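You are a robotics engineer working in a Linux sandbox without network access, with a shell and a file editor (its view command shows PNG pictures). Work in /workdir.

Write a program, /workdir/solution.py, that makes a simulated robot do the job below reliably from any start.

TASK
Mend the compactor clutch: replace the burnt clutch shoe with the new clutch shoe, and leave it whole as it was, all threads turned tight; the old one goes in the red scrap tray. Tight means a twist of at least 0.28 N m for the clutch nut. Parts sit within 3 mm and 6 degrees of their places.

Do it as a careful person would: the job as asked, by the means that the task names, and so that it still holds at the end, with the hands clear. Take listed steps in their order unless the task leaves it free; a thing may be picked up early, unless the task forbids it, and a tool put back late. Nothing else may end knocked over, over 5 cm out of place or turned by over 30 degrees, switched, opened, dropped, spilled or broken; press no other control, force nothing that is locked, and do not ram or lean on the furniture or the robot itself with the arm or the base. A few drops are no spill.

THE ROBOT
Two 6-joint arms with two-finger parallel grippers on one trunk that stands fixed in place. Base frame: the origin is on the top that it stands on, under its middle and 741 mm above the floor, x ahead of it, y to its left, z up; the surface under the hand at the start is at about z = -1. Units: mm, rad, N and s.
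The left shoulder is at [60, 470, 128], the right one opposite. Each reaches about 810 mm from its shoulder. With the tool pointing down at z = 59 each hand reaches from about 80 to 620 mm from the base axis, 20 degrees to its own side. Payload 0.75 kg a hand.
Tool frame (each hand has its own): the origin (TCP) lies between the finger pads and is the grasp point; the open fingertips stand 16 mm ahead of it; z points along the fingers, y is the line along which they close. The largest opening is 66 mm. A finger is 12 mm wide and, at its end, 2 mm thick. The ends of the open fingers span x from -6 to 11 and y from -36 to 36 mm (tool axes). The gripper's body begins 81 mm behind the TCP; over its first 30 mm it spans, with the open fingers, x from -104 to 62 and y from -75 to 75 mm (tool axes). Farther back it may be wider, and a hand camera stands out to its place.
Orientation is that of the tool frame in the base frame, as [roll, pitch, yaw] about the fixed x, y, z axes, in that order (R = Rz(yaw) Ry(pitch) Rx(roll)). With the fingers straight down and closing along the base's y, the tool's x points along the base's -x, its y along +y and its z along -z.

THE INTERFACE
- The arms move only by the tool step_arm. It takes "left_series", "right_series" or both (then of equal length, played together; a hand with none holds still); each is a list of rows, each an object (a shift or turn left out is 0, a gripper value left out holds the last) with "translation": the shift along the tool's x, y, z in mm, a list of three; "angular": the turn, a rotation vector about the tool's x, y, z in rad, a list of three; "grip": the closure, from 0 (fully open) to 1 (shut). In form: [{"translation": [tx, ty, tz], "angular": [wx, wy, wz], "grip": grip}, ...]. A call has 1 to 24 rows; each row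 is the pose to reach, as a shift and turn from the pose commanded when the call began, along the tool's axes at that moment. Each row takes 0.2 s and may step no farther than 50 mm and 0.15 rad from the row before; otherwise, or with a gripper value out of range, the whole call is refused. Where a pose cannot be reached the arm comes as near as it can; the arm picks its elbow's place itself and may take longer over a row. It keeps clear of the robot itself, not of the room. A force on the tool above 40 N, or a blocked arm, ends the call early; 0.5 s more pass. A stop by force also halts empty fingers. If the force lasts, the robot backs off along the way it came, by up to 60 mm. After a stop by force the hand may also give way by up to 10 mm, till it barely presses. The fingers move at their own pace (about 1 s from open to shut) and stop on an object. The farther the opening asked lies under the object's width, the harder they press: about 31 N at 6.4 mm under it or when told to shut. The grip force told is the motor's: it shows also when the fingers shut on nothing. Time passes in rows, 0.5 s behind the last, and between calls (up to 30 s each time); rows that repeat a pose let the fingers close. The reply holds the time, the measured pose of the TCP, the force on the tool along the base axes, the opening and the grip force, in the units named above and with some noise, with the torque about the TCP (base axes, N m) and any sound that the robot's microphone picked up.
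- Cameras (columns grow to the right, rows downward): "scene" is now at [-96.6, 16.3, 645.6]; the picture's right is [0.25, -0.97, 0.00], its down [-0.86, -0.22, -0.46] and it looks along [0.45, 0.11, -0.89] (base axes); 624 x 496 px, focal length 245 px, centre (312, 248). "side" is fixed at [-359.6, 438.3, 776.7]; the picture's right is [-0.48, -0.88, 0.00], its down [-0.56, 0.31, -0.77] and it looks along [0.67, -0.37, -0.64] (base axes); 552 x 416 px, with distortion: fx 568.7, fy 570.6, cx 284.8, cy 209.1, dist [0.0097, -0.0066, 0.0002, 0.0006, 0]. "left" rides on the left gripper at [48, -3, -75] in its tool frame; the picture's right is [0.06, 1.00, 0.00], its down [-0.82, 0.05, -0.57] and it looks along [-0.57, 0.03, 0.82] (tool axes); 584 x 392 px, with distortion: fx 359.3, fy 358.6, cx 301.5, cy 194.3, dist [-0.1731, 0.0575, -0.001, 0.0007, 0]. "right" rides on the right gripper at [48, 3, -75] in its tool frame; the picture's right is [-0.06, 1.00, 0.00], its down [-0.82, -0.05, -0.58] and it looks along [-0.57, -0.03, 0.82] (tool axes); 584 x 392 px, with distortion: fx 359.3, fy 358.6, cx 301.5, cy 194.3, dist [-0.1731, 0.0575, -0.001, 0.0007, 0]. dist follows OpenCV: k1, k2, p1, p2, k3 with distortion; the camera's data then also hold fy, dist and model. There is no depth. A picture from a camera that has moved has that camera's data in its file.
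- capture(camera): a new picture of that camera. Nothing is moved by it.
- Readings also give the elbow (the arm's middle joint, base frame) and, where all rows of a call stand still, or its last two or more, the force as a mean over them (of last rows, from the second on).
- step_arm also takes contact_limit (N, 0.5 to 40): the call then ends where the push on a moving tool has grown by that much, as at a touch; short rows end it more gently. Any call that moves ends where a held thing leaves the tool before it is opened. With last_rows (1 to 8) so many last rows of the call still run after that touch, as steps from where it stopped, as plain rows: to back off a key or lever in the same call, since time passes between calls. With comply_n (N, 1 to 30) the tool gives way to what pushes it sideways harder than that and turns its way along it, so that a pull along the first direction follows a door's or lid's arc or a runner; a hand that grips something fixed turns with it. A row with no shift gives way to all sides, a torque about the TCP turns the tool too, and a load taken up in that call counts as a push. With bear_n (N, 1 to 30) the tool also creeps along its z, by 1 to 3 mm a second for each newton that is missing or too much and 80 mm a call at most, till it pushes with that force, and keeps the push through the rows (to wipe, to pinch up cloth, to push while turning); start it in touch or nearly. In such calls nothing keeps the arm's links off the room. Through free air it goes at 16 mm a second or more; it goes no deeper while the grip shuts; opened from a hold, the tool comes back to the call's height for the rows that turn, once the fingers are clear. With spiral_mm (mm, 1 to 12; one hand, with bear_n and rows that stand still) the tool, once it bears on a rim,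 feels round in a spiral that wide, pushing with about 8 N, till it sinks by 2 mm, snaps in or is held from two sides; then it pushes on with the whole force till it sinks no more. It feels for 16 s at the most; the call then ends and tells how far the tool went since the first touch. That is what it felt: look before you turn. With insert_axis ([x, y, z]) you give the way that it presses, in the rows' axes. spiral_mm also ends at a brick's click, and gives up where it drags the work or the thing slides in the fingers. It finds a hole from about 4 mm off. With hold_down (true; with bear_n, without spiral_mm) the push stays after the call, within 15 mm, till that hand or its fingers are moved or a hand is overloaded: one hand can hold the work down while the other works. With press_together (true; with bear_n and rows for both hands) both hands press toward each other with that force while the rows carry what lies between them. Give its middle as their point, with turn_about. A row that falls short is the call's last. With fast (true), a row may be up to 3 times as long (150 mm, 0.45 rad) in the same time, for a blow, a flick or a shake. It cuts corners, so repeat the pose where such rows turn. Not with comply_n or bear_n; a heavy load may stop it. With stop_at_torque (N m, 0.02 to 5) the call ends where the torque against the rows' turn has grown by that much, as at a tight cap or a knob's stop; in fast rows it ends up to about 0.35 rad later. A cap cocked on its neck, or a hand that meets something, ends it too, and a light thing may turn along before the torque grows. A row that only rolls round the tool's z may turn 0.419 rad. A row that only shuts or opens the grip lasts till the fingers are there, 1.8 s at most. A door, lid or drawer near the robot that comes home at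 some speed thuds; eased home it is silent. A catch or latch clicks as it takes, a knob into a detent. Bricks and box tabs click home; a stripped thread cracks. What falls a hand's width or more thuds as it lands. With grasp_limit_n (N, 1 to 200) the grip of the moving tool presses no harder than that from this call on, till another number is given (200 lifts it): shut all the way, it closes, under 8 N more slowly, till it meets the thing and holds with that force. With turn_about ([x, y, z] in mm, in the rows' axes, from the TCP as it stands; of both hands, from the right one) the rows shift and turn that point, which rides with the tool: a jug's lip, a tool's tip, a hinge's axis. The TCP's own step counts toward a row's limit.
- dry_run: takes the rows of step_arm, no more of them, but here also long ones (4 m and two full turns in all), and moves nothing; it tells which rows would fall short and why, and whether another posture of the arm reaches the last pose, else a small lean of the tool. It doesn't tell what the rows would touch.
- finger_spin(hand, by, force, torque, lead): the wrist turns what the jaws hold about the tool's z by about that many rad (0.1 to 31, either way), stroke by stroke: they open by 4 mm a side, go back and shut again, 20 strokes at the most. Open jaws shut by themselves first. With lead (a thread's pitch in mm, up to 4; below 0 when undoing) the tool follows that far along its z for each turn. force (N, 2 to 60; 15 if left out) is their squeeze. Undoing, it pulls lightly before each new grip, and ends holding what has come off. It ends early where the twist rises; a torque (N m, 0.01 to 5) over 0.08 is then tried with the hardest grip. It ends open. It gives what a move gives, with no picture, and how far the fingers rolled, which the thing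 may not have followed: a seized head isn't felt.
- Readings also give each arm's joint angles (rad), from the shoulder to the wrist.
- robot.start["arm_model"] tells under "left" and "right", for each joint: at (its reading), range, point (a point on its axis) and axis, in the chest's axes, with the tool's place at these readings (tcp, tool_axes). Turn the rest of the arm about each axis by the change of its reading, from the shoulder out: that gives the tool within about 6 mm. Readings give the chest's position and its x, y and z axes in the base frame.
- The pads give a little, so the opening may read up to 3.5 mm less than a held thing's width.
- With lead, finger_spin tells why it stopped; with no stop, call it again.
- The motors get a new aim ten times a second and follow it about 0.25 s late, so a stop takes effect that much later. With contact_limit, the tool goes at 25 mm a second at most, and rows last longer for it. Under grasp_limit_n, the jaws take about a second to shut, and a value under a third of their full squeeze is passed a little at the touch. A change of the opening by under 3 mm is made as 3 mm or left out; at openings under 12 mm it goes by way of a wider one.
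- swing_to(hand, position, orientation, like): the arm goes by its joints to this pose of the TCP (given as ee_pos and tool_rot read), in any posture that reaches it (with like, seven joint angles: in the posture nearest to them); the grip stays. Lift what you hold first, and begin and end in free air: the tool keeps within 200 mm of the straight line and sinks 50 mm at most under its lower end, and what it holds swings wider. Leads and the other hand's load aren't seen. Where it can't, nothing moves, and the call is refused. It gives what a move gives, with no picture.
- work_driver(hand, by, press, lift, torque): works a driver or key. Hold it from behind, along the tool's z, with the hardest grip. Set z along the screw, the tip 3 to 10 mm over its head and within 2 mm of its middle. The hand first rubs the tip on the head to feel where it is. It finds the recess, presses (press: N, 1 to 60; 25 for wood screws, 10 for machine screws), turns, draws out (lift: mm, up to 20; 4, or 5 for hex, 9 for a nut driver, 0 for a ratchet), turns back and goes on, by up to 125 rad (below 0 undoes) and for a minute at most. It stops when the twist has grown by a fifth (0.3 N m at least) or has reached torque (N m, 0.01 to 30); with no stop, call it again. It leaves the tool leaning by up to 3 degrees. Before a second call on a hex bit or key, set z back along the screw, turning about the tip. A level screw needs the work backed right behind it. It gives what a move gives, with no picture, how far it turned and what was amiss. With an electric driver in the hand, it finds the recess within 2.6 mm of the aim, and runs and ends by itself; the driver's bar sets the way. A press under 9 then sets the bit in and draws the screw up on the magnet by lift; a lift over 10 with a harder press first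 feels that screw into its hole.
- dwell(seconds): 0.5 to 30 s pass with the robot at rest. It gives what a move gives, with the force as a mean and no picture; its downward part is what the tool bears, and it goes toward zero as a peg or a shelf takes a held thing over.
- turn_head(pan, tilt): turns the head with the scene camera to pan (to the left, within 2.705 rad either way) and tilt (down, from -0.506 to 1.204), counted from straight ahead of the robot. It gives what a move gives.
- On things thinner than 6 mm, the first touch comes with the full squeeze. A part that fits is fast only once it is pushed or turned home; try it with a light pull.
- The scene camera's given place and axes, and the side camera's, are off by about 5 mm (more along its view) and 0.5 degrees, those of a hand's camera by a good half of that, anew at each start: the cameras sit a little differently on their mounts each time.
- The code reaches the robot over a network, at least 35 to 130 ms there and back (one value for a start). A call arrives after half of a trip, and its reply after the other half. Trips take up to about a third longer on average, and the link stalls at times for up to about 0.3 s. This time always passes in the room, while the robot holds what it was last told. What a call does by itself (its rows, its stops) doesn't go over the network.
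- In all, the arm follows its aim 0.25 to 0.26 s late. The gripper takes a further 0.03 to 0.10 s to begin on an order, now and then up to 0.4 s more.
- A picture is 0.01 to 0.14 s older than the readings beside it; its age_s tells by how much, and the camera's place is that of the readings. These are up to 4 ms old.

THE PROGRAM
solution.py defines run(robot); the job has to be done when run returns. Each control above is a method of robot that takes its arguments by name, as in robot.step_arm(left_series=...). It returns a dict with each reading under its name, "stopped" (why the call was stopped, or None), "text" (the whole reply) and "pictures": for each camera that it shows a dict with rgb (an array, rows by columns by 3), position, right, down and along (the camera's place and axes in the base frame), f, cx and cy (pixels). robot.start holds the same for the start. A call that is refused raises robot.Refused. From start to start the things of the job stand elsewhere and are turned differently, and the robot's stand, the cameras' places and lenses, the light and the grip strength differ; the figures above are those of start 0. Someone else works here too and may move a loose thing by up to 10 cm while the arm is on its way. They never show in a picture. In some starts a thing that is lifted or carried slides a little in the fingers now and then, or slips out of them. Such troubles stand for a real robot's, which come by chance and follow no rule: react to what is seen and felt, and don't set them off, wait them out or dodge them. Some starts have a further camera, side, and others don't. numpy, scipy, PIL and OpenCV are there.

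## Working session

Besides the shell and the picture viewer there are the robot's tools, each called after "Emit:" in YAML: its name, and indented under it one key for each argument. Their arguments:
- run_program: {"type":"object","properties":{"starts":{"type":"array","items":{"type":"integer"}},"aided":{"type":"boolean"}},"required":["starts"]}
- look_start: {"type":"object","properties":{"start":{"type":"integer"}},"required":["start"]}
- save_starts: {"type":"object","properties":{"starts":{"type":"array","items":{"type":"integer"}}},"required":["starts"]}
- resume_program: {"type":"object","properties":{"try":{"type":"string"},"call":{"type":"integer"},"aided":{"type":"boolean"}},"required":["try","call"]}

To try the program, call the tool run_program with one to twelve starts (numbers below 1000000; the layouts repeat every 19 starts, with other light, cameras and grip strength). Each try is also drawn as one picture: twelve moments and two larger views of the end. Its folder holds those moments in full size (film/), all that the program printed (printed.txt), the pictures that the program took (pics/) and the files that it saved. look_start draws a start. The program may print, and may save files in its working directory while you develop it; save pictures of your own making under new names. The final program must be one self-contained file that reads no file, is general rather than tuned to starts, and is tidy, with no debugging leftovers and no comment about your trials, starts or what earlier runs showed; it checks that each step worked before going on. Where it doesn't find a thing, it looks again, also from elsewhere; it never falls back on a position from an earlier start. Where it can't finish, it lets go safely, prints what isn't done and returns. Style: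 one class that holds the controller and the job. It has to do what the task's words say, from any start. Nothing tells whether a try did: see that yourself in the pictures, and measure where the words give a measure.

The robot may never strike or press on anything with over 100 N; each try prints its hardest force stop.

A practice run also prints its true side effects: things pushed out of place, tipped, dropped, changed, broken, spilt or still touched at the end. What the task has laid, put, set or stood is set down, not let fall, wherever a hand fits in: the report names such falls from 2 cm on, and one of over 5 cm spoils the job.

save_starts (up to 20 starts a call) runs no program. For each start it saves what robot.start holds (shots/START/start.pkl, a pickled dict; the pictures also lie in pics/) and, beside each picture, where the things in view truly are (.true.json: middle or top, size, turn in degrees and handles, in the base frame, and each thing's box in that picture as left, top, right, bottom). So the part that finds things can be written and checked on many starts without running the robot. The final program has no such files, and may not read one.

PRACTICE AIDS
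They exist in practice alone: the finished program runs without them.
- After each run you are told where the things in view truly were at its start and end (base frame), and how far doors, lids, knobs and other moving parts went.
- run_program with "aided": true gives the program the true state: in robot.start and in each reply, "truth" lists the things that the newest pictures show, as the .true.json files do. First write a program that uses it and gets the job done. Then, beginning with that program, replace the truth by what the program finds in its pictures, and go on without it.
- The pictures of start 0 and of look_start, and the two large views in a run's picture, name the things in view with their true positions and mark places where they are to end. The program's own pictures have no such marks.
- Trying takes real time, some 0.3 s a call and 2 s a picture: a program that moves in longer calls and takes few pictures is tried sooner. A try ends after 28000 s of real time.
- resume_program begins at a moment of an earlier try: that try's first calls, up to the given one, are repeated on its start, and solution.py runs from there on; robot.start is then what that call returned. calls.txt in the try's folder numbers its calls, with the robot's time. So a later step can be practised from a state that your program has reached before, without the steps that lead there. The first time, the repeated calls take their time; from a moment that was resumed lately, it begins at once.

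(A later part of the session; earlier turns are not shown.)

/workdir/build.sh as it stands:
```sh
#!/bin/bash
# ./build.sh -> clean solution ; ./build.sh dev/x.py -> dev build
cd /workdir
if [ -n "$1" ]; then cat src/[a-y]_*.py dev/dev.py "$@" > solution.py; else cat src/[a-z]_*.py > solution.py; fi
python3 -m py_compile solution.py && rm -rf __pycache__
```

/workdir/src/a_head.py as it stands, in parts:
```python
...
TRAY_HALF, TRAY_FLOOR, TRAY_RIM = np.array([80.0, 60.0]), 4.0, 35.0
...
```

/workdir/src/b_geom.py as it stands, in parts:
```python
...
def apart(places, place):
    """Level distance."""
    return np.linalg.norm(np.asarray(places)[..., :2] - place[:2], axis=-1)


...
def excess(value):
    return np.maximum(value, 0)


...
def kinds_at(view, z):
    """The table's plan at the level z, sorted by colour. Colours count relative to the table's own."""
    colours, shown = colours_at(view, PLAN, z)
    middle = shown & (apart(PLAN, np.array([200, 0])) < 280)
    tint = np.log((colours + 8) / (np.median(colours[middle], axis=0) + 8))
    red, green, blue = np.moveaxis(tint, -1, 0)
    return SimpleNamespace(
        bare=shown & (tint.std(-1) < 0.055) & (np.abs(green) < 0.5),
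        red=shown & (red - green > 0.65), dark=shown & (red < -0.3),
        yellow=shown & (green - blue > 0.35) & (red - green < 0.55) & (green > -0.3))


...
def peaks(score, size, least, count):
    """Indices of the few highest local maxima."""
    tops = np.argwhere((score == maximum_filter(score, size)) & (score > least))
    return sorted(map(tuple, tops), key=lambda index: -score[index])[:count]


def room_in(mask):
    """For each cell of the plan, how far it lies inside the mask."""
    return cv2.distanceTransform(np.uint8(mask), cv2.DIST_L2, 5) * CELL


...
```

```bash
        if arm.mount_fit is None:
            self.find_mount(arm, view)
        view.camera = forward(arm, view.q + arm.offset)[0] @ arm.mount
        mask_fingers(view, arm.mount, arm.gap)
        return view

    def look_at(self, place, distance, turns=(0, 0.7, -0.7, 1.4, -1.4, 2.1, -2.1), arms=None):
        """Take a picture of a place from the best free pose, or give None if there is none."""
        options, solids = [], self.solids()
        screens = solids[apart(solids, place) > solids[:, 2] + 1]
        for arm in arms or [arm for arm in self.arms if arm.calibrated]:
            for turn in turns:
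                for lean in (0, 0.3, 0.55):
                    T = downward(place, self.bearing(arm, place) + turn) @ pose(turn=(0, -lean, 0))
                    T = T @ pose(-apply(arm.mount, UP * distance))
                    if self.headroom(apply(T, hand_points(OPEN)), solids, 0) > 10:
                        screened = hidden(place + grid(20, 20), (T @ arm.mount)[:3, 3], screens).mean()
                        options.append((self.strain(arm, T) + 4 * lean + 5 * screened + 3 * (arm is not self.arm), arm, T))
        cost, arm, T = min(options, key=lambda option: option[0], default=(np.inf, None, None))
        if cost == np.inf:
            return None
        self.travel(arm, T)
        if arm.gap < OPEN - 4:
            self.set_fingers(arm, OPEN)
        return self.look(arm)

    def best_fit(self, view, model, guesses, spread, reaches=(7, 5, 3, 2), pivot=(0, 0, 0)):
        """The best of the fits from several guesses (poses in the camera's frame)."""
        return max((fit_edges(view, model, guess, spread, reaches, pivot) for guess in guesses),
                   key=lambda fit: fit.count * fit.support)

    # ------------------------------------------------------------ calibration

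    def find_mount(self, arm, view):
        """Measure how the camera sits on the hand from the outlines of the fingers."""
        fingers = finger_edges(arm.gap)
        guesses = scan_edges(view, fingers, inverse(arm.read_mount), grid(9, 0.75, np.arange(-8, 8.1, 2)), 2.5)
        fit = self.best_fit(view, fingers, guesses, [3] * 3 + [0.007] * 3, (9, 6, 4, 3, 2))
        if fit.support > 0.7:
            arm.mount_fit, arm.mount = fit, inverse(fit.seen)

    def sight_clutch(self, arm, view, radius):
        """Find the whole clutch in a picture, within a radius of where it is thought to be."""
        model, shifts = stack_model(), grid(radius, max(1.0, radius / 24), np.arange(-3, 4) * radius / 12)
        guesses = scan_edges(view, model, inverse(view.camera) @ self.clutch, shifts, 2.5)
        if not self.sightings:
            guesses = [guesses[0] @ upright((0, 0, 0), yaw) for yaw in np.radians(np.arange(0, 180, 6))]
        spread = [4] * 3 + [0.06 if radius > 20 else 0.02] * 3
        fit = self.best_fit(view, model, guesses, spread, (9, 7, 5, 3, 2, 2), UP * 80)
        if fit.support < 0.65 or fit.count < 100 or arm.mount_fit is None:
            return False
        if not self.sightings:
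            self.clutch_guess = upright(self.clutch[:3, 3], yaw_of(view.camera @ fit.seen))
        doubt = fit.doubt + np.diag([0.3] * 3 + [0.0015] * 3) ** 2
        self.sightings.append(SimpleNamespace(arm=arm, q=view.q, seen=fit.seen,
                                              weight=np.linalg.inv(np.linalg.cholesky(doubt))))
        return True

    def fit_arms(self):
        """Fit the joints' offsets, the cameras' mounts and the clutch's place to all sightings of it."""
        arms = [arm for arm in self.arms if any(s.arm is arm for s in self.sightings)]
        pivot = pose(UP * 80)
        mount_floor = np.diag([0.1] * 3 + [0.001] * 3) ** 2
        mount_roots = [np.linalg.cholesky(arm.mount_fit.doubt + mount_floor) for arm in arms]

        def unpack(x):
            clutch = self.clutch_guess @ upright(x[:3] * [10, 10, 8], 0.1 * x[3])
            blocks = x[4:].reshape(-1, 2, 6)
            mounts = [root @ block[1] for root, block in zip(mount_roots, blocks)]
            return clutch, {arm.name: (block[0] * JOINT_DOUBT, inverse(arm.mount_fit.seen @ pose(m[:3], m[3:])))
                            for arm, block, m in zip(arms, blocks, mounts)}

        def misses(x):
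            clutch, state = unpack(x)
            terms = [x]
            for s in self.sightings:
                offset, mount = state[s.arm.name]
                found = forward(s.arm, s.q + offset)[0] @ mount @ s.seen
                terms.append(s.weight @ twist_of(inverse(clutch @ pivot) @ found @ pivot))
            return np.concatenate(terms)

        result = least_squares(misses, np.zeros(4 + 12 * len(arms)), loss="soft_l1", f_scale=2.5, max_nfev=15)
        clutch, state = unpack(result.x)
        self.place_clutch(clutch)
        for arm in arms:
            arm.offset, arm.mount = state[arm.name]

    def place_clutch(self, T):
        self.clutch = T
        for part in self.stack:
            part.pose = T @ part.seat

    def calibrate(self, arm):
        """Look at the whole clutch from several sides, and learn the arm's errors from that."""
        count = 0
        for turn, distance in ((0, 290), (0, 210), (-0.6, 200), (-1.3, 200), (1.3, 200), (0.6, 200)):
            view = self.look_at(apply(self.clutch, UP * 85), distance if count else 290, [turn], [arm])
            if view and self.sight_clutch(arm, view, (55, 14, 10, 6)[min(count, 3)]):
                self.fit_arms()
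                count += 1
        arm.calibrated = count > 0

    # ------------------------------------------------------------ finding things

    def survey(self):
        """Get the arms out of the way, find the clutch, calibrate on it and map the table."""
        for arm in self.arms:
            self.withdraw(arm)
        for pan in (0.0, 0.4, -0.4):
            self.call("turn_head", pan=pan, tilt=1.1)
            view = self.overview()
            kinds = kinds_at(view, 100)
            score = share_around(kinds.red, 19, 31) * share_around(kinds.dark, 36, 50) * share_around(kinds.bare, 100, 130)
            for cell in peaks(score, 25, 0.02, 2):
                self.place_clutch(upright((*PLAN[cell], 0)))
                near, far = sorted(self.arms, key=lambda arm: apart(arm.shoulder, PLAN[cell]))
                self.calibrate(near)
                if near.calibrated:
                    self.calibrate(far)
                    self.scene_shift = self.clutch[:3, 3] - [*PLAN[cell], 0]
                    view.camera[:3, 3] += self.scene_shift
                    return self.map_table(view)
                self.withdraw(near)
        raise Trouble("the clutch was not found")

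    def map_table(self, view):
        """Find the tray and the new shoe. All else is taken to be a hill that rises from its outline."""
        self.find_tray(view)
        guesses = self.spot_new_shoe(view)
        self.fresh.pose = upright(guesses[0]) if guesses else None
        other = cv2.medianBlur(np.uint8(~kinds_at(view, self.table).bare), 5) > 0
        cells = np.c_[PLAN[other], np.full(other.sum(), self.table)]
        solids = self.solids()[2:]
        known = self.surface(cells, solids, 28) > self.table
        other[other] = ~(known | hidden(cells, view.camera[:3, 3], solids + [0, 0, 20, 0, 0]))
        self.ground = np.clip(20 + 1.4 * room_in(other), 0, 270) * maximum_filter(other, 5)

    def spot_new_shoe(self, view):
        """Places where something small and yellow lies on the bare table."""
        kinds = kinds_at(view, self.table + 15)
        score = share_around(kinds.yellow, 0, 30) * share_around(kinds.bare, 48, 64) ** 2
        return [np.r_[PLAN[cell], self.table] for cell in peaks(score, 21, 0.015, 3)]

    def find_tray(self, view):
        """Lay the tray's outline over as much red and as little bare table as can be."""
        kinds = kinds_at(view, self.table + TRAY_RIM / 2)
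        evidence = np.float32(kinds.red) - kinds.bare
        span = np.arange(-26, 27) * CELL
        around = np.dstack(np.meshgrid(span, span))
        yaws = np.radians(np.arange(0, 180, 5))
        kernels = [np.float32(within(upright((0, 0, 0), yaw), TRAY_HALF + 6, around)) for yaw in yaws]
        scores = np.array([cv2.filter2D(evidence, -1, kernel / kernel.sum()) for kernel in kernels])
        turn, *cell = np.unravel_index(scores.argmax(), scores.shape)
        if scores.max() > 0.35:
            self.tray = upright((*PLAN[tuple(cell)], self.table), yaws[turn])
        return scores.max() > 0.35

    def find_burnt_shoe(self):
        """Measure the seats of the three shoes, and tell the burnt one by its dark top."""
        model = hub_model()
        top = np.array([(x, y, 20) for x in (-8, -4, 0, 4) for y in (-23, -6, 0, 6, 23)], float)
        for turn in (0, 1.2, -1.2, 0.6, -0.6):
            view = self.look_at(apply(self.clutch, UP * 70), 215, [turn])
            if view is None:
                continue
            seen = inverse(view.camera) @ self.clutch
            guesses = [seen @ upright((0, 0, 0), yaw) for yaw in np.radians(np.arange(0, 120, 5))]
            fit = self.best_fit(view, model, guesses, [0.7] * 3 + [0.004, 0.004, 0.05])
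            hub = upright((0, 0, 0), yaw_of(inverse(seen) @ fit.seen))
            seats = [hub @ shoe_seat(number) for number in range(3)]
            lights = []
            for seat in seats:
                points = apply(self.clutch @ seat, top)
                colours, shown = colours_at(view, points, points[0, 2])
                shown &= ~hidden(points, view.camera[:3, 3], self.solids() + [0, 0, 2, 0, 0])
                lights.append(np.median(colours[shown, :2]) if shown.sum() > 3 else np.nan)
            order = np.argsort(lights)
            if fit.support > 0.6 and lights[order[0]] < 0.75 * lights[order[1]]:
                for shoe, number in zip([self.burnt] + self.sound, order):
                    shoe.seat, shoe.pose = seats[number], self.clutch @ seats[number]
                self.fresh.seat = self.burnt.seat
                return
        raise Trouble("the burnt shoe could not be told from the others")

    def fit_part(self, view, part, guesses, spread, least=0.68):
        """Measure a part's pose in a picture, beginning at guesses of it. Tells whether it is there."""
        solids = self.solids(part)
        solids = solids[apart(solids, guesses[0][:3, 3]) < 150]
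        frame = upright(guesses[0][:3, 3], yaw_of(guesses[0]))
        model = shape([moved_edges(np.eye(4), part.model)], part.model.solids + moved_solids(inverse(frame), solids))
        fit = self.best_fit(view, model, [inverse(view.camera) @ T for T in guesses], spread, pivot=UP * part.face)
        if fit.support < least or fit.count < 30:
            return False
        part.pose = view.camera @ fit.seen
        return True

    def refit(self, view, part, radius, tilt, least=0.6):
        """Measure a part that is close to where it is thought to be."""
        seen = inverse(view.camera) @ part.pose
        guesses = [part.pose] + [view.camera @ T for T in scan_edges(view, part.model, seen, grid(radius, 0.7), 2.0, 2)]
        if len(part.yaws) > 1:
            guesses += [T @ upright((0, 0, 0), turn) for T in guesses[:2] for turn in (part.yaws[1], -part.yaws[1])]
        return self.fit_part(view, part, guesses, [2, 2, 1.5, tilt, tilt, 0.1], least)

    def spot(self, view, part, centre, radius):
        """The likeliest poses of a part that lies on the table or on something, about a centre."""
        span = np.arange(-int(radius + part.radius), int(radius + part.radius) + 1)
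        places = np.dstack(np.meshgrid(span, span)) + centre[:2]
        solids = self.solids(part)
        levels = np.round(self.surface(places, solids[apart(solids, centre) < radius + 60]) - self.table)
        levels[apart(places, centre) > radius] = -1
        found = []
        for level, area in zip(*np.unique(levels, return_counts=True)):
            if 0 <= level < 120 and area > 300:
                scores = face_scores(view, part, places, self.table + level) * (levels == level)
                for cell in peaks(scores.max(0), 15, 0.2, 3):
                    turns = scores[:, cell[0], cell[1]]
                    found.append((turns.max(), upright((*places[cell], self.table + level), part.yaws[turns.argmax()])))
        return [T for _, T in sorted(found, key=lambda entry: -entry[0])[:4]]

    def see_close(self, part, place, turns=(0, 0.7, -0.7, 1.4, -1.4, 2.1, -2.1)):
        """Look for a part from close by. Tells whether it is there."""
        view = self.look_at(place + UP * part.height, 135 + 1.3 * part.radius, turns)
        if view is None:
            return False
        if part.seat is not None and apart((self.clutch @ part.seat)[:3, 3], place) < 12:
            seat = self.clutch @ part.seat
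            turned = [seat] if part.is_shoe else [seat @ upright((0, 0, 0), yaw) for yaw in part.yaws]
            for height in np.arange(0, part.entry - part.seat[2, 3] + 2, 3):
                if self.fit_part(view, part, [raised(T, height) for T in turned], [0.8, 0.8, 2, 0.02, 0.02, 0.1]):
                    return True
        return any(self.fit_part(view, part, [T], [3, 3, 1.5, 0.015, 0.015, 0.1]) for T in self.spot(view, part, place, 35))

    def find(self, part):
        """Look for a part where it was last, then ever farther around, with either hand."""
        last = (self.clutch if part.pose is None else part.pose)[:3, 3].copy()
        if self.see_close(part, last) or self.see_close(part, last, (1.0, -1.0)):
            return
        if part is self.fresh and any(self.see_close(part, place) for place in self.spot_new_shoe(self.overview())):
            return
        for shift in sorted(grid(400, 160), key=np.linalg.norm):
            centre = np.r_[last[:2], self.table] + shift
            view = self.look_at(centre, 360)
            for T in self.spot(view, part, centre, 150) if view else []:
                fit = fit_edges(view, part.model, inverse(view.camera) @ T, [3, 3, 3, 0.02, 0.02, 0.1], (4, 3, 2))
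                if fit.support > 0.6 and self.see_close(part, T[:3, 3]):
                    return
        raise Lost(f"the {part.name} was not found")

    def where(self, part):
        """Whether a part is in its seat, in the tray or on the table clear of the clutch."""
        place = part.pose[:3, 3]
        if part.seat is not None:
            miss = inverse(self.clutch @ part.seat) @ part.pose
            home = self.threaded if part is self.nut else abs(miss[2, 3]) < 2.2
            if home and apart(miss[:3, 3], np.zeros(2)) < 2.5 and tilt_of(miss) < 0.08:
                return SEAT
        if self.tray is not None and within(self.tray, TRAY_HALF, place):
            return TRAY if place[2] < self.table + TRAY_FLOOR + 10 else None
        return TABLE if apart(place, self.clutch[:3, 3]) > 90 + part.radius and place[2] < self.table + 7 else None

    def free_spot(self, part, arms):
        """A clear place on the table that these arms reach. The strip that both reach is kept for passing parts."""
        bare = cv2.medianBlur(np.uint8(kinds_at(self.overview(), self.table).bare), 3) > 0
        room = room_in(bare & (self.surface(PLAN, self.solids(part), 3) <= self.table))
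        distance = apart(PLAN, self.clutch[:3, 3])
        flaws = excess(155 - distance) + excess(max(part.radius + 22, 62) - room) + excess(140 - apart(PLAN, np.zeros(2)))
        for arm in arms:
            flaws += excess(np.abs(apart(PLAN, arm.shoulder) - 400) - 135)
        cost = distance + 10 * flaws + 1e4 * (room < part.radius + 8)
        if len(arms) == 1:
            cost += 3 * excess(630 - np.maximum(*(apart(PLAN, arm.shoulder) for arm in self.arms)))
        if cost.min() > 1e4:
            raise Trouble(f"there is no room on the table for the {part.name}")
        return np.r_[PLAN[np.unravel_index(cost.argmin(), cost.shape)], self.table]
E
cat > src/f_hand.py <<'E'

    # ------------------------------------------------------------ handling

    def on_clutch(self, part, place):
        """Whether a pose of the part is on the shaft or the pins."""
        return part.seat is not None and apart((self.clutch @ part.seat)[:3, 3], place[:3, 3]) < 5

    def depth(self, part, place):
        """How far the part has to rise from a pose till it is free."""
        return excess(self.table + part.entry - place[2, 3]) if self.on_clutch(part, place) else 0.0

    def above(self, part, place, height):
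        """The part's pose at a height over a place. Deep on its pins a shoe is rocked outward, so that
        the inner finger stays clear of the shaft's end."""
        rock = 0.1 * np.clip((10 - height) / 8, 0, 1) if part.is_shoe and self.on_clutch(part, place) else 0.0
        return raised(place, height) @ pose(UP * part.tip, (0, rock, 0)) @ pose(-UP * part.tip)

    def effort(self, arm, part, place, grip, solids):
        """How awkward it is to take or put the part at a place with a grip."""
        low, high = (self.above(part, place, height) @ grip for height in (0, self.depth(part, place) + 18))
        strain = max(self.strain(arm, low), self.strain(arm, high))
        if strain == np.inf or self.on_clutch(part, place):
            return strain
        return strain + 0.3 * excess(4 - self.headroom(apply(low, hand_points(part.opening)), solids, -10))

    def places(self, part, target, spot=None):
        """The poses in which the part would be at its target."""
        if target == SEAT:
            return [self.clutch @ part.seat @ upright((0, 0, 0), turn) for turn in part.turns]
        if target == TRAY:
            return [self.tray @ upright(UP * TRAY_FLOOR, turn) for turn in (0, np.pi)]
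        return [upright(spot, turn) for turn in np.arange(12) * np.pi / 6]

    def plan(self, part, target):
        """Choose an arm, a grip and where to: the target, or a spot on the table from which it goes on."""
        arms, grips, solids = [arm for arm in self.arms if arm.calibrated], grips_on(part), self.solids(part)

        def onward(arm, grip):
            if target == TABLE:
                return 0.0
            if target == SEAT and not grip.plain:
                return np.inf
            return min(self.effort(arm, part, place, grip.pose, solids) for place in self.places(part, target))

        usable = [grip for grip in grips if grip.plain or not self.on_clutch(part, part.pose)]
        options = [(self.effort(arm, part, part.pose, grip.pose, solids) + grip.cost + min(onward(arm, grip), 6)
                    + apart(arm.shoulder, self.clutch[:3, 3]) / 100, arm, grip) for arm in arms for grip in usable]
        cost, arm, grip = min(options, key=lambda option: option[0])
        if cost == np.inf:
            raise Lost(f"the {part.name} is out of reach")
        if target == TABLE:
            return arm, grip.pose, TABLE, self.free_spot(part, [arm])
        if onward(arm, grip) < 6:
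            return arm, grip.pose, target, None
        cost, other = min(((onward(other, grip), other) for other in arms for grip in grips if grip.plain),
                          key=lambda option: option[0])
        if cost == np.inf:
            raise Lost(f"no hand can put the {part.name} {target}")
        return arm, grip.pose, TABLE, self.free_spot(part, [arm, other])

    def slide(self, arm, place, end, offset=(0, 0, 0)):
        """Move the held part up or down over a place in short steps, so that it never pushes hard.

        Gives the height at which it arrived or stuck.
        """
        part = arm.holding
        height = part.pose[2, 3] - place[2, 3]
        while abs(end - height) > 1.5:
            aim = height + np.clip(end - height, -5, 6)
            self.follow(arm, [pose(offset) @ self.above(part, place, h) @ inverse(arm.held)
                              for h in np.linspace(height, aim, 4)[1:]], free=False)
            before, height = height, part.pose[2, 3] - place[2, 3]
            if (height - before) / (aim - before) < 0.15:
                break
        return height

    def grasp(self, arm, part):
        self.set_fingers(arm, 0)
        if not -3.5 < arm.gap - part.width < 3:
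            raise Trouble(f"the fingers did not close on the {part.name}")

    def let_go(self, arm, opening):
        """Take the push off the hand, then open it."""
        self.set_load(arm, None)
        self.lean(arm, self.tool(arm))
        self.set_fingers(arm, opening)

    def check_held(self, arm):
        """Measure how the part sits in the fingers."""
        part, view = arm.holding, self.look(arm)
        if not self.refit(view, part, 7, 0.06, 0.55):
            raise Trouble(f"the {part.name} is not seen in the fingers")
        arm.held = arm.mount @ inverse(view.camera) @ part.pose

    def take(self, arm, part, grip):
        """Pick a part up, or draw it off the clutch."""
        self.use(arm)
        seated = self.on_clutch(part, part.pose)
        self.set_fingers(arm, part.opening if seated else min(OPEN, part.opening + 8))
        clear = part.height - part.tip + 9
        self.travel(arm, raised(self.above(part, part.pose, 0) @ grip, clear))
        if not self.refit(self.look(arm), part, 6, 0.015):
            raise Trouble(f"the {part.name} is no longer where it was")
        if seated and part is self.nut:
            self.unscrew(arm)
        else:
            goal = self.above(part, part.pose, 0) @ grip
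            self.settle(arm, raised(goal, clear - 3), 0.9)
            self.move(arm, goal, 3)
            self.settle(arm, goal, 1.0)
            self.grasp(arm, part)
            self.set_load(arm, part)
        place = upright(part.pose[:3, 3], yaw_of(part.pose))
        free = self.depth(part, place) + 8
        for _ in range(3):
            if self.slide(arm, place, free) > free - 4:
                return
        self.slide(arm, place, -3)
        self.let_go(arm, part.opening)
        raise Trouble(f"the {part.name} does not come off")

    def put(self, arm, target, spot):
        """Carry the held part to its target, set it down or fit it, and let go."""
        part = arm.holding
        place = self.carry(arm, target, spot)
        if target == TRAY:
            if not self.find_tray(self.overview()):
                raise Trouble("the tray is not seen")
            if apart(self.tray[:3, 3], place[:3, 3]) > 8:
                place = self.carry(arm, target, spot)
        if target == SEAT and part is self.nut:
            self.start_thread(arm, place)
        elif target == SEAT:
            self.insert(arm, place)
        elif self.slide(arm, place, -9) > 7:
            raise Trouble(f"something is under the {part.name}")
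        self.let_go(arm, part.opening)
        self.move(arm, raised(self.tool(arm), part.height - part.tip + 6), 4)

    def carry(self, arm, target, spot):
        """Bring the held part over the handiest of its places, and give that place."""
        part, solids = arm.holding, self.solids(arm.holding)
        place = min(self.places(part, target, spot),
                    key=lambda place: self.effort(arm, part, place, inverse(arm.held), solids))
        hover = raised(place, self.depth(part, place) + (42 if target == TRAY else 12))
        self.travel(arm, hover @ inverse(arm.held))
        try:
            self.check_held(arm)
        except Trouble:
            if target == SEAT:
                raise
        if not part.is_shoe:
            place = upright(place[:3, 3], yaw_of(part.pose))
        return place

    def insert(self, arm, place):
        """Lower the held part over the shaft or the pins; where it sticks, try again a little to the side."""
        part = arm.holding
        height = self.depth(part, place) + 1
        for offset in [np.zeros(3)] * 2 + [1.8 * heading(2.4 * k) for k in range(7)]:
            start = pose(offset) @ self.above(part, place, height + 2.5) @ inverse(arm.held)
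            if height > self.depth(part, place) - 2:
                self.move(arm, start, 3)
                self.settle(arm, start)
            else:
                self.slide(arm, place, height + 4, offset)
            height = self.slide(arm, place, -4, offset)
            if height < (4 if part.is_shoe else 2):
                return
        raise Trouble(f"the {part.name} does not go home")

    def bring(self, part, target):
        """Get a part to its target and see that it is there; after a mishap, find it and begin anew."""
        reason = "it did not stay"
        for _ in range(9):
            try:
                self.free_hand()
                self.find(part)
                if self.where(part) == target:
                    return
                arm, grip, stage, spot = self.plan(part, target)
                self.take(arm, part, grip)
                self.put(arm, stage, spot)
            except Lost:
                raise
            except Trouble as trouble:
                reason = trouble
        raise Trouble(f"the {part.name} is not {target}: {reason}")

    def free_hand(self):
        """Set down what the hand still carries after a mishap, or let go of what it still pinches."""
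        arm = self.arm
        if arm and arm.holding:
            part = arm.holding
            place = upright(part.pose[:3, 3], yaw_of(part.pose))
            free = self.depth(part, place) + 8
            if self.slide(arm, place, free) > free - 4:
                self.put(arm, TABLE, self.free_spot(part, [arm]))
            else:
                self.let_go(arm, part.opening)
        elif arm and self.reading[f"{arm.name}_gripper_force"] > 5:
            self.let_go(arm, min(OPEN, max(arm.gap + 10, 30)))

    # ------------------------------------------------------------ the nut

    def grip_nut(self, arm, roll):
        """With the open fingers about the nut or over it, take it by two flats with the wrist near a roll."""
        nut, axis = self.nut, self.clutch[:3, 3]

        def square_on():
            now = self.tool_yaw(arm, self.tool(arm))
            wanted = now + roll - arm.q[5] - arm.zero[5]
            yaw = wanted + wrap(yaw_of(nut.pose) + np.pi / 2 - wanted, np.pi / 3)
            return yaw, now - yaw

        turn = square_on()[1]
        if abs(turn) > 0.05:
            self.roll(arm, turn)
        if not self.refit(self.look(arm), nut, 1.5, 0.005):
            raise Trouble("the nut is not seen on its thread")
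        roll = arm.q[5] + arm.zero[5]
        height = max(nut.pose[2, 3], self.table + nut.seat[2, 3]) + nut.tip + FINGERTIP
        goal = downward((*axis[:2], height), square_on()[0])
        if self.tool(arm)[2, 3] > height + 8:
            self.settle(arm, raised(goal, self.tool(arm)[2, 3] - height), 1.2)
            self.move(arm, goal, 3)
        self.settle(arm, goal, 0.8)
        self.grasp(arm, nut)

    def turn_nut(self, arm, angle, **options):
        """Turn the gripped nut clockwise, following the thread. Gives how far the hand rose beyond that."""
        before, roll = self.tool(arm), arm.q[5]
        self.roll(arm, angle, -angle * PITCH / (2 * np.pi), **options)
        turned = arm.q[5] - roll
        rise = turned * PITCH / (2 * np.pi)
        if not arm.holding:
            self.nut.pose = self.nut.pose @ upright(UP * rise, turned)
        return self.tool(arm)[2, 3] - before[2, 3] - rise

    def unscrew(self, arm):
        """Undo the nut stroke by stroke under a light pull, till the hand rises with it."""
        nut = self.nut
        for _ in range(14):
            self.grip_nut(arm, 0.55 - ROLL)
            start = self.tool(arm)
            held = inverse(start) @ nut.pose
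            self.lean(arm, raised(start, 6))
            gain = self.tool(arm)[2, 3] - start[2, 3] + self.turn_nut(arm, arm.q[5] + arm.zero[5] - ROLL)
            if gain > 2 and nut.pose[2, 3] > self.table + SHAFT_TOP - 4 or nut.pose[2, 3] > self.table + SHAFT_TOP:
                nut.pose, self.threaded = self.tool(arm) @ held, False
                return self.set_load(arm, nut)
            self.let_go(arm, nut.opening)
        raise Trouble("the nut does not come undone")

    def start_thread(self, arm, place):
        """Set the held nut on the shaft's end and turn it under a light push till it holds against a pull."""
        nut = self.nut
        if apart(arm.held[:3, 3], np.zeros(2)) > 2 or tilt_of(arm.held) > 0.12:
            raise Trouble("the nut sits askew in the fingers")
        for offset in [np.zeros(3)] * 2 + [heading(2.1 * k) for k in range(3)]:
            self.roll(arm, arm.q[5] + arm.zero[5] - ROLL + 0.1)
            top = downward(place[:3, 3] + UP * self.depth(nut, place) + offset, self.tool_yaw(arm, self.tool(arm)))
            top = top @ pose(-arm.held[:3, 3])
            self.move(arm, raised(top, 3), 3)
            self.settle(arm, raised(top, 3), 0.5)
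            self.follow(arm, [raised(top, height) for height in (1.5, 0, -1.5, -3, -4)], free=False)
            self.turn_nut(arm, arm.q[5] + arm.zero[5] + ROLL, step=0.25, stop_at_torque=0.15)
            cocked, low = self.reading["stopped"], self.tool(arm)
            if cocked:
                self.turn_nut(arm, arm.q[5] + arm.zero[5] - ROLL)
            self.follow(arm, [raised(low, height) for height in (1.5, 3, 4.5)], free=False)
            if self.tool(arm)[2, 3] < low[2, 3] + 1.5:
                self.threaded = True
                return
            self.move(arm, raised(top, 6), 3)
        raise Trouble("the nut does not take the thread")

    def run_down(self, arm):
        """Turn the nut down till it bears on the washer."""
        for _ in range(14):
            self.grip_nut(arm, ROLL - 0.55)
            self.lean(arm, self.tool(arm))
            self.turn_nut(arm, arm.q[5] + arm.zero[5] + ROLL, step=0.25, stop_at_torque=0.12)
            bears = self.reading["stopped"]
            self.let_go(arm, self.nut.opening)
            if bears and self.nut.pose[2, 3] < self.table + self.nut.seat[2, 3] + 2:
                return
        raise Trouble("the nut does not go down")

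    def pull_tight(self, arm):
        """Turn the nut on in small steps till the twist is reached; take a new grip when the jaws give."""
        for _ in range(4):
            self.grip_nut(arm, 0.5)
            self.lean(arm, self.tool(arm))
            gap, twists = arm.gap, []
            while len(twists) < 40 and arm.gap < gap + 1.2 and not sum(twists[-3:]) > 3 * TIGHT:
                self.turn_nut(arm, 0.03)
                twists.append(arm.twist)
            self.let_go(arm, self.nut.opening)
            if sum(twists[-3:]) > 3 * TIGHT:
                return
        raise Trouble(f"the twist rose only to {max(twists):.2f} N m")

    def tighten(self):
        nut = self.nut
        for tries_left in (2, 1, 0):
            self.bring(nut, SEAT)
            try:
                arm, grip, _, _ = self.plan(nut, SEAT)
                self.use(arm)
                self.set_fingers(arm, nut.opening)
                self.travel(arm, raised(nut.pose @ grip, 17))
                self.run_down(arm)
                return self.pull_tight(arm)
            except Trouble:
                if not tries_left:
                    raise
E
cat > src/g_job.py <<'E'

    # ------------------------------------------------------------ the job

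    def scrap_burnt_shoe(self):
        self.find_burnt_shoe()
        if not self.find_tray(self.overview()) and self.tray is None:
            raise Trouble("the scrap tray was not found")
        self.bring(self.burnt, TRAY)

    def steps(self):
        yield "find the clutch", self.survey
        for part in self.stack:
            yield f"take off the {part.name}", lambda part=part: self.bring(part, TABLE)
        yield "put the burnt shoe in the scrap tray", self.scrap_burnt_shoe
        for part in [self.fresh] + self.stack[:0:-1]:
            yield f"fit the {part.name}", lambda part=part: self.bring(part, SEAT)
        yield "screw the nut on and tighten it", self.tighten

    def run(self):
        steps = list(self.steps())
        try:
            while steps:
                steps[0][1]()
                steps.pop(0)
        except Trouble as trouble:
            print(f"Stopped, as {trouble}. Not done: {'; '.join(name for name, _ in steps)}.")
        try:
            self.free_hand()
            if self.arm:
                self.withdraw(self.arm)
        except Trouble as trouble:
            print(f"The hand is not clear, as {trouble}.")
E
cat > src/z_run.py <<'E'


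def run(robot):
    ClutchJob(robot).run()
E
python3 - <<'E'
s=open('/workdir/src/d_ctrl.py').read()
s=s.replace('''    """A step did not work."""
''','''    """A step did not work."""


class Lost(Trouble):
    """A step did not work, and trying it again would not help."""
''')
open('/workdir/src/d_ctrl.py','w').write(s)
E
mv dev/dev.py old/dev_v0.py
cat > dev/dev.py <<'E'


import pickle, os, time, traceback, sys
np.set_printoptions(precision=2, suppress=True, linewidth=200)
STD = ('time', 'left_', 'right_', 'left joints', 'right joints', 'chest', 'head')
TRUE = dict(nut='clutch nut', washer='cup washer', sheave='belt sheave', drum='clutch drum', cover='shoe cover')
TRUE.update({'new shoe': 'clutch shoe', 'burnt shoe': 'burnt clutch shoe'})
def fmt(x):
    if isinstance(x, SimpleNamespace): return getattr(x, 'name', 'ns')
    if isinstance(x, np.ndarray) and x.shape == (4, 4): return f'<{x[:3,3].round(1)} y{np.degrees(yaw_of(x)):.0f} t{np.degrees(tilt_of(x)):.1f}>'
    if isinstance(x, (tuple, list)): return '(' + ' '.join(fmt(y) for y in x) + ')'
    if isinstance(x, float): return f'{x:.2f}'
    return str(x)
class Dev(ClutchJob):
    def __init__(self, robot):
        self.ncall = 0; self.nshow = 0; self.truth = {}; self.level = 0
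        self.logf = open('log.txt', 'w'); os.makedirs('v', exist_ok=True); os.makedirs('p', exist_ok=True)
        outer = self
        class Spy:
            Refused = robot.Refused; start = robot.start
            def __getattr__(s, name):
                def f(**k):
                    r = getattr(robot, name)(**k); outer.ncall += 1; outer.spy(name, k, r); return r
                return f
        for o in robot.start.get('truth') or []: self.truth[o['name']] = o
        self.setup(Spy())
    def setup(self, robot): ClutchJob.__init__(self, robot)
    def log(self, *a): print(f'[{self.ncall}]' + ' ' * self.level, *a, file=self.logf, flush=True)
    def spy(self, name, k, r):
        for o in r.get('truth') or []: self.truth[o['name']] = o
        ex = [l for l in r['text'].split('\n') if not l.startswith(STD) and l != 'taken']
        if ex: self.log('!!', name, *ex)
        if name == 'capture': self.lastpic = r['pictures'][k['camera']]
        elif getattr(self, 'arm', None):
            F = np.array(r[self.arm.name + '_contact_force'])
            if np.linalg.norm(F) > 18: self.log('!! force', F)
    def state(self, arm=None):
        arm = arm or self.arm
        if not arm: return ''
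        T = self.tool(arm); rel = T[:3, 3] - (self.clutch[:3, 3] if self.clutch is not None else 0)
        s = f"| {arm.name[0]} {rel.round(1)} t{np.degrees(tilt_of(T)):.1f} F{arm.force} Tz{arm.twist} gap{arm.gap}/{self.reading[arm.name + '_gripper_force']}"
        if arm.holding: s += f' part{(arm.holding.pose[:3,3]-self.clutch[:3,3]).round(1)}'
        return s
    def best_fit(self, view, model, guesses, *a, **k):
        fit = super().best_fit(view, model, guesses, *a, **k)
        fr = sys._getframe(1); name = getattr(fr.f_locals.get('part'), 'name', fr.f_code.co_name).replace(' ', '_')
        self.nshow += 1
        P, uv, n = outline(view, model, fit.seen); k = in_sight(view, uv)
        im = np.ascontiguousarray(self.lastpic['rgb'][..., ::-1]).astype(np.uint8)
        im = cv2.resize(im, None, fx=1.5, fy=1.5, interpolation=cv2.INTER_CUBIC)
        for u in uv[k]: cv2.circle(im, tuple(np.round(((u + .5) * 1.5 - .5) * 16).astype(int)), 12, (0, 255, 0), -1, cv2.LINE_AA, 4)
        im = np.ascontiguousarray(im[::-1, ::-1])
        cv2.putText(im, f'{self.ncall} {name} {fit.support:.2f}', (5, 28), 0, 1, (255, 255, 255), 2)
        cv2.imwrite(f'v/{self.ncall:04d}_{self.nshow:03d}_{name}.jpg', im, [cv2.IMWRITE_JPEG_QUALITY, 80])
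        T = view.camera @ fit.seen
        self.log('see', name, 'sup %.2f n %d' % (fit.support, fit.count), (T[:3, 3] - self.clutch[:3, 3]).round(1), 'y%.1f t%.1f' % (np.degrees(yaw_of(T)), np.degrees(tilt_of(T))), self.true(name.replace('_', ' ')))
        return fit
    def true(self, name):
        o = self.truth.get(TRUE.get(name))
        if not o: return ''
        if not hasattr(self, 'O'): self.O = np.array(self.truth['clutch drum']['centre']) - [0, 0, 79]
        return f"TRUE {np.r_[o['centre'][:2], o['foot_top_z'][0]] - self.O} y{o['yaw']} t{o['tilt']}"
    def dump(self, view):
        d = {k: v for k, v in vars(view).items() if k not in ('smooth', 'clear')}
        d['png'] = cv2.imencode('.jpg', np.asarray(self.lastpic['rgb'], np.uint8)[..., ::-1], [cv2.IMWRITE_JPEG_QUALITY, 97, cv2.IMWRITE_JPEG_SAMPLING_FACTOR, cv2.IMWRITE_JPEG_SAMPLING_FACTOR_444])[1]
        d.update(clutch=self.clutch, tray=self.tray, poses=[p.pose for p in self.parts], seats=[p.seat for p in self.parts], truth=dict(self.truth))
        if self.arm and hasattr(view, 'q'): d.update(mount=self.arm.mount, gap=self.arm.gap)
        pickle.dump(d, open(f'p/{self.ncall:04d}.pkl', 'wb')); return view
    def look(self, arm): return self.dump(super().look(arm))
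    def overview(self): return self.dump(super().overview())
    def fit_arms(self):
        super().fit_arms(); self.log('cal', fmt(self.clutch), np.degrees(self.arm.offset), self.arm.mount[:3, 3])
    def check_held(self, arm):
        b = arm.held; super().check_held(arm); d = inverse(b) @ arm.held
        self.log('held', arm.held[:3, 3], 't%.1f' % np.degrees(tilt_of(arm.held)), 'change', arm.held[:3, 3] - b[:3, 3], np.degrees(turn_of(d)))
    def mark(self, name):
        d = {k: v for k, v in self.__dict__.items() if k not in ('robot', 'logf', 'lastpic')}
        d['reading'] = {k: v for k, v in self.reading.items() if k != 'pictures'}
        pickle.dump(d, open(f'p/state_{self.ncall}.pkl', 'wb')); self.log('MARK', name, 't=%.0f' % self.reading['time'])
    def bring(self, part, target):
        self.mark(part.name + ' ' + target); return super().bring(part, target)
def trace(name, before=False):
    f = getattr(Dev, name)
    def g(self, *a, **k):
        head = f"{name} {' '.join(fmt(x) for x in a if not any(x is y for y in self.arms))}"
        if before: self.log('>', head)
        self.level += 1; n = self.ncall
        try: r = f(self, *a, **k)
        except Trouble as e:
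            self.level -= 1
            if not hasattr(e, 'told'): e.told = 1; self.log('TROUBLE in', name, e, self.state())
            raise
        self.level -= 1
        if name == 'settle': head = 'settle x%d miss %.2f' % (self.ncall - n, self.miss(*a[:2]))
        if name == 'slide': head = 'slide to %s' % fmt(a[2:])
        if not before: self.log(head, '->', fmt(r), self.state())
        return r
    setattr(Dev, name, g)
for n in 'survey find take put insert unscrew start_thread run_down pull_tight calibrate find_burnt_shoe'.split(): trace(n, True)
for n in 'plan where slide grasp let_go settle turn_nut find_tray spot_new_shoe travel'.split(): trace(n)
class Resumed(Dev):
    def __init__(self, robot, path):
        self.path = path; Dev.__init__(self, robot)
    def setup(self, robot):
        self.__dict__.update(pickle.load(open(self.path, 'rb'))); self.robot = robot
E
cat > dev/full.py <<'E'
def run(robot):
    t=time.time(); j=Dev(robot); j.run(); j.log('END real %.0f cpu %.0f'%(time.time()-t,time.process_time()))
E
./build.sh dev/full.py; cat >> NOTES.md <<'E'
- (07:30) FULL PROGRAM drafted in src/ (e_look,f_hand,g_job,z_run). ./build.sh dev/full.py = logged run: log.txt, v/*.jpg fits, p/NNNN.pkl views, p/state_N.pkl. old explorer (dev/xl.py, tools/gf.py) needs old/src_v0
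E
sed -i 's#/workdir/src/\[a-y\]#/workdir/old/src_v0/[a-y]#' tools/gf.py
cat > tools/lib.py <<'E'
import pickle,glob,sys,time
exec(''.join(open(f).read() for f in sorted(glob.glob('/workdir/src/[a-y]_*.py'))))
np.set_printoptions(precision=2,suppress=True,linewidth=170)
def tile(ims,cols,fn='/workdir/view/a.png'):
    h=max(i.shape[0] for i in ims);w=max(i.shape[1] for i in ims)
    W=np.zeros((h*((len(ims)+cols-1)//cols),w*cols,3),np.uint8)
    for k,i in enumerate(ims): W[h*(k//cols):h*(k//cols)+i.shape[0],w*(k%cols):w*(k%cols)+i.shape[1]]=i
    cv2.imwrite(fn,W)
def job(s=0):
    return ClutchJob(SimpleNamespace(start=pickle.load(open(f'/workdir/shots/{s%19}/start.pkl','rb'))))
def loadv(run,call,j=None):
    d=pickle.load(open(glob.glob(f'/workdir/runs/{run}/p/{call:04d}.pkl')[0],'rb')); rgb=cv2.imdecode(d['png'],1)[...,::-1]
    v=SimpleNamespace(**d); v.rgb=rgb; v.smooth=cv2.GaussianBlur(np.float32(rgb),(0,0),.7); v.clear=np.zeros(rgb.shape[:2],np.uint8); v.clear[4:-4,4:-4]=1
    if 'mount' in d: mask_fingers(v,v.mount,v.gap)
    if j:
        j.clutch,j.tray=v.clutch,v.tray
        for p,T,S in zip(j.parts,v.poses,v.seats): p.pose,p.seat=T,S
    return v
def draw(v,model,seen,sc=2.5,pad=25):
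    P,uv,n=outline(v,model,seen); k=in_sight(v,uv); uv=uv[k]; off,f=nearest_edges(v,uv,n[k],2); ok=f&(abs(off)<.9)
    im=cv2.resize(np.ascontiguousarray(v.rgb[...,::-1]).astype(np.uint8),None,fx=sc,fy=sc,interpolation=cv2.INTER_CUBIC)
    for u,o in zip(uv,ok): cv2.circle(im,tuple(np.round(((u+.5)*sc-.5)*16).astype(int)),14,(0,255,0) if o else (255,0,255),-1,cv2.LINE_AA,4)
    if len(uv):
        lo=np.maximum(uv.min(0)*sc-pad,0).astype(int); hi=(uv.max(0)*sc+pad).astype(int); im=im[lo[1]:hi[1],lo[0]:hi[0]]
    return im[::-1,::-1]
E
cat > tools/s2.py <<'E'
exec(open('/workdir/tools/lib.py').read())
ims=[]
for s in range(19,29):
    d=pickle.load(open(f'/workdir/runs/018_start{s}/scene.pkl','rb')); T=d['truth']; j=job(s); j.capture=lambda c:view_of(d['pic'])
    t=time.time(); view=j.overview(); kinds=kinds_at(view,100)
    score = share_around(kinds.red, 19, 31) * share_around(kinds.dark, 36, 50) * share_around(kinds.bare, 100, 130)
    pk=peaks(score,25,.002,3); O=np.array(T['clutch drum']['centre'])-[0,0,79]; cell=pk[0]
    j.place_clutch(upright(O,np.radians(T['clutch drum']['yaw']))); j.scene_shift=O-[*PLAN[cell],0]; view=j.overview(); j.map_table(view)
    k=kinds_at(view,j.table+15); sc=share_around(k.yellow, 0, 30) * share_around(k.bare, 48, 64) ** 2
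    print(s,np.array([score[c] for c in pk]),j.scene_shift,'tray',j.tray[:2,3]-T['scrap tray']['centre'][:2],round(np.degrees(wrap(yaw_of(j.tray)-np.radians(T['scrap tray']['yaw']),np.pi))),'shoe',j.fresh.pose[:2,3]-T['clutch shoe']['centre'][:2],np.array([sc[c] for c in peaks(sc,21,.003,3)]).round(3).tolist(),round(time.time()-t,1))
    for a in j.arms: a.calibrated=True
    im=np.ascontiguousarray(colours_at(view,PLAN,j.table)[0][...,::-1]).astype(np.uint8); im[...,1]=np.where(j.ground>0,np.clip(j.ground+60,0,255),im[...,1])
    def dot(p,r,c): cv2.circle(im,tuple(np.round((p[:2]-PLAN[0,0])/CELL).astype(int)),int(r/CELL),c,1)
    for p in j.stack:
        arm,g,st,spot=j.plan(p,TABLE); p.pose=upright(spot); dot(spot,p.radius,(255,255,255))
    dot(j.free_spot(j.burnt,j.arms),40,(0,0,255)); ims.append(im.transpose(1,0,2)[::-1,::-1][30:230,40:310])
tile(ims,4)
E
python3 tools/s2.py
```

```text
19 [0.43 0.25 0.03] [11. -3. -1.] tray [13.  4.] 2 shoe [ 5. -6.] [0.42899999022483826, 0.42899999022483826, 0.42899999022483826] 0.5
20 [0.32 0.14 0.01] [  9.   1. -10.] tray [11.  0.] 1 shoe [4. 9.] [0.3869999945163727, 0.014999999664723873] 0.5
21 [0.35 0.14 0.01] [12.  1. -2.] tray [17.  2.] 1 shoe [11.  3.] [0.36800000071525574, 0.032999999821186066, 0.017999999225139618] 0.5
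22 [0.34 0.33 0.02] [   4. -231.   -1.] tray [   0. -228.] -1 shoe [  -4. -223.] [0.23000000417232513] 0.5
23 [0.38 0.27 0.01] [  7. -14.  -7.] tray [11.  0.] -1 shoe [10. -1.] [0.367000013589859, 0.367000013589859, 0.367000013589859] 0.5
24 [0.33 0.2  0.02] [ 9. -3. -1.] tray [21.  9.] 4 shoe [10.  1.] [0.40700000524520874, 0.40700000524520874] 0.4
25 [0.36 0.29 0.01] [ 2.  0. -9.] tray [5. 2.] -1 shoe [-2. -2.] [0.42899999022483826, 0.42899999022483826, 0.42899999022483826] 0.5
26 [0.43 0.37 0.01] [ 3. -7. -7.] tray [11.  5.] -2 shoe [9. 4.] [0.3330000042915344, 0.3330000042915344, 0.3330000042915344] 0.5
27 [0.45 0.34 0.02] [10. -3. -5.] tray [10. -3.] 0 shoe [ 4. -8.] [0.3840000033378601, 0.3840000033378601, 0.3840000033378601] 0.5
28 [0.39 0.28 0.26] [  2.  -8. -10.] tray [12.  3.] 0 shoe [-4. -5.] [0.42899999022483826, 0.42899999022483826, 0.004000000189989805] 0.5
```

View /workdir/view/a.png

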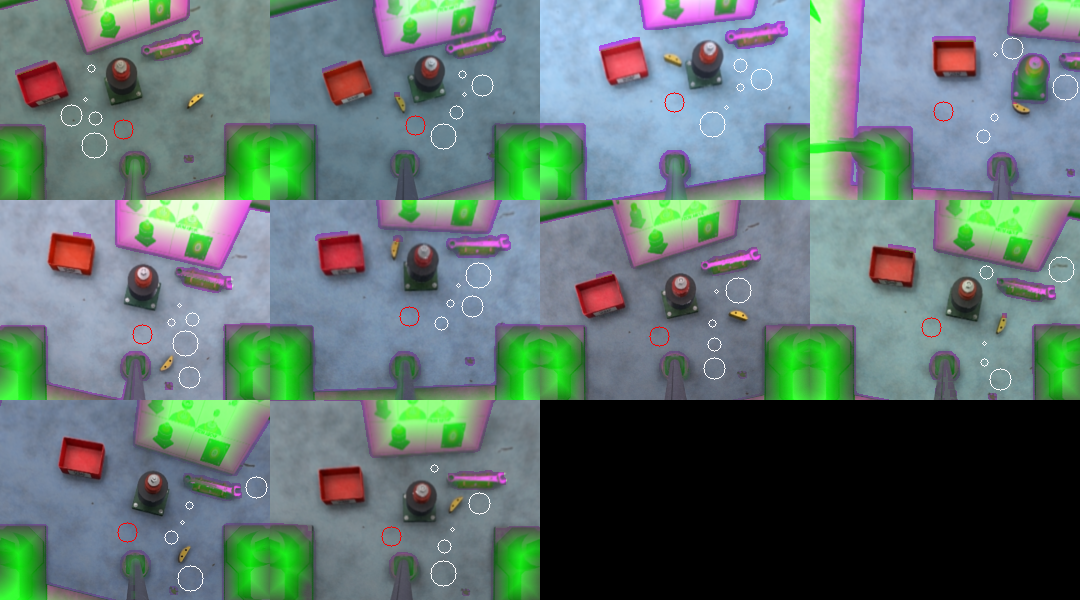

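```bash
cd /workdir && python3 - <<'E'
def sub(f,*pairs):
    s=open(f).read()
    for a,b in pairs:
        assert s.count(a)==1,(f,a,s.count(a)); s=s.replace(a,b)
    open(f,'w').write(s)
open('tools/sub.py','w').write('''def sub(f,*pairs):
    f='/workdir/'+f; s=open(f).read()
    for a,b in pairs:
        assert s.count(a)==1,(f,a,s.count(a)); s=s.replace(a,b)
    open(f,'w').write(s)
''')
sub('src/b_geom.py',('dark=shown & (red < -0.3),','dark=shown & (red < -0.3) & (red - green < 0.45),'),
('''    tops = np.argwhere((score == maximum_filter(score, size)) & (score > least))
    return sorted(map(tuple, tops), key=lambda index: -score[index])[:count]
''','''    score, found = score.copy(), []
    while len(found) < count and score.max() > least:
        row, column = np.unravel_index(score.argmax(), score.shape)
        score[max(row - size, 0):row + size + 1, max(column - size, 0):column + size + 1] = least
        found.append((row, column))
    return found
'''),('"""Indices of the few highest local maxima."""','"""Indices of the few highest scores that lie more than size cells apart."""'))
sub('src/e_look.py',('kinds_at(view, 100)','kinds_at(view, 93)'),('peaks(score, 25, 0.02, 2)','peaks(score, 15, 0.02, 2)'),('peaks(score, 21, 0.015, 3)','peaks(score, 15, 0.015, 3)'),('peaks(scores.max(0), 15, 0.2, 3)','peaks(scores.max(0), 7, 0.2, 3)'),('self.table + TRAY_RIM / 2','self.table + 0.65 * TRAY_RIM'),
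('''        for arm in arms:
            flaws +=''','''        flaws += 0.3 * excess(140 - room_in(self.ground < 80))
        for arm in arms:
            flaws +='''))
sub('tools/s2.py',('kinds_at(view,100)','kinds_at(view,93)'),('.round(3).tolist()',''))
E
python3 tools/s2.py; ./build.sh dev/full.py
```

```text
19 [0.43 0.24 0.04] [ 7. -3. -1.] tray [5. 0.] 2 shoe [ 1. -6.] [0.43] 0.5
20 [0.33 0.14 0.01] [  5.   1. -10.] tray [ 3. -4.] 1 shoe [0. 9.] [0.39 0.02] 0.4
21 [0.38 0.13 0.01] [ 4.  1. -2.] tray [ 5. -2.] 1 shoe [3. 3.] [0.37 0.03 0.02] 0.5
22 [0.33 0.31 0.04] [ 8. -3. -1.] tray [0. 0.] -1 shoe [0. 5.] [0.24] 0.5
23 [0.39 0.24 0.02] [  3. -10.  -7.] tray [-1.  4.] -1 shoe [6. 3.] [0.37 0.01] 0.4
24 [0.33 0.18 0.02] [ 1. -3. -1.] tray [5. 5.] -1 shoe [2. 1.] [0.41] 0.4
25 [0.37 0.27 0.02] [-2.  0. -9.] tray [-3. -2.] -1 shoe [-6. -2.] [0.43 0.01] 0.5
26 [0.46 0.34 0.05] [-1. -7. -7.] tray [3. 1.] -2 shoe [5. 4.] [0.33] 0.5
27 [0.44 0.31 0.04] [ 6. -3. -5.] tray [-2. -3.] 0 shoe [ 0. -8.] [0.38 0.01 0.  ] 0.5
28 [0.42 0.27 0.04] [ -2.  -8. -10.] tray [4. 3.] 0 shoe [-8. -5.] [0.43 0.01 0.  ] 0.5
```

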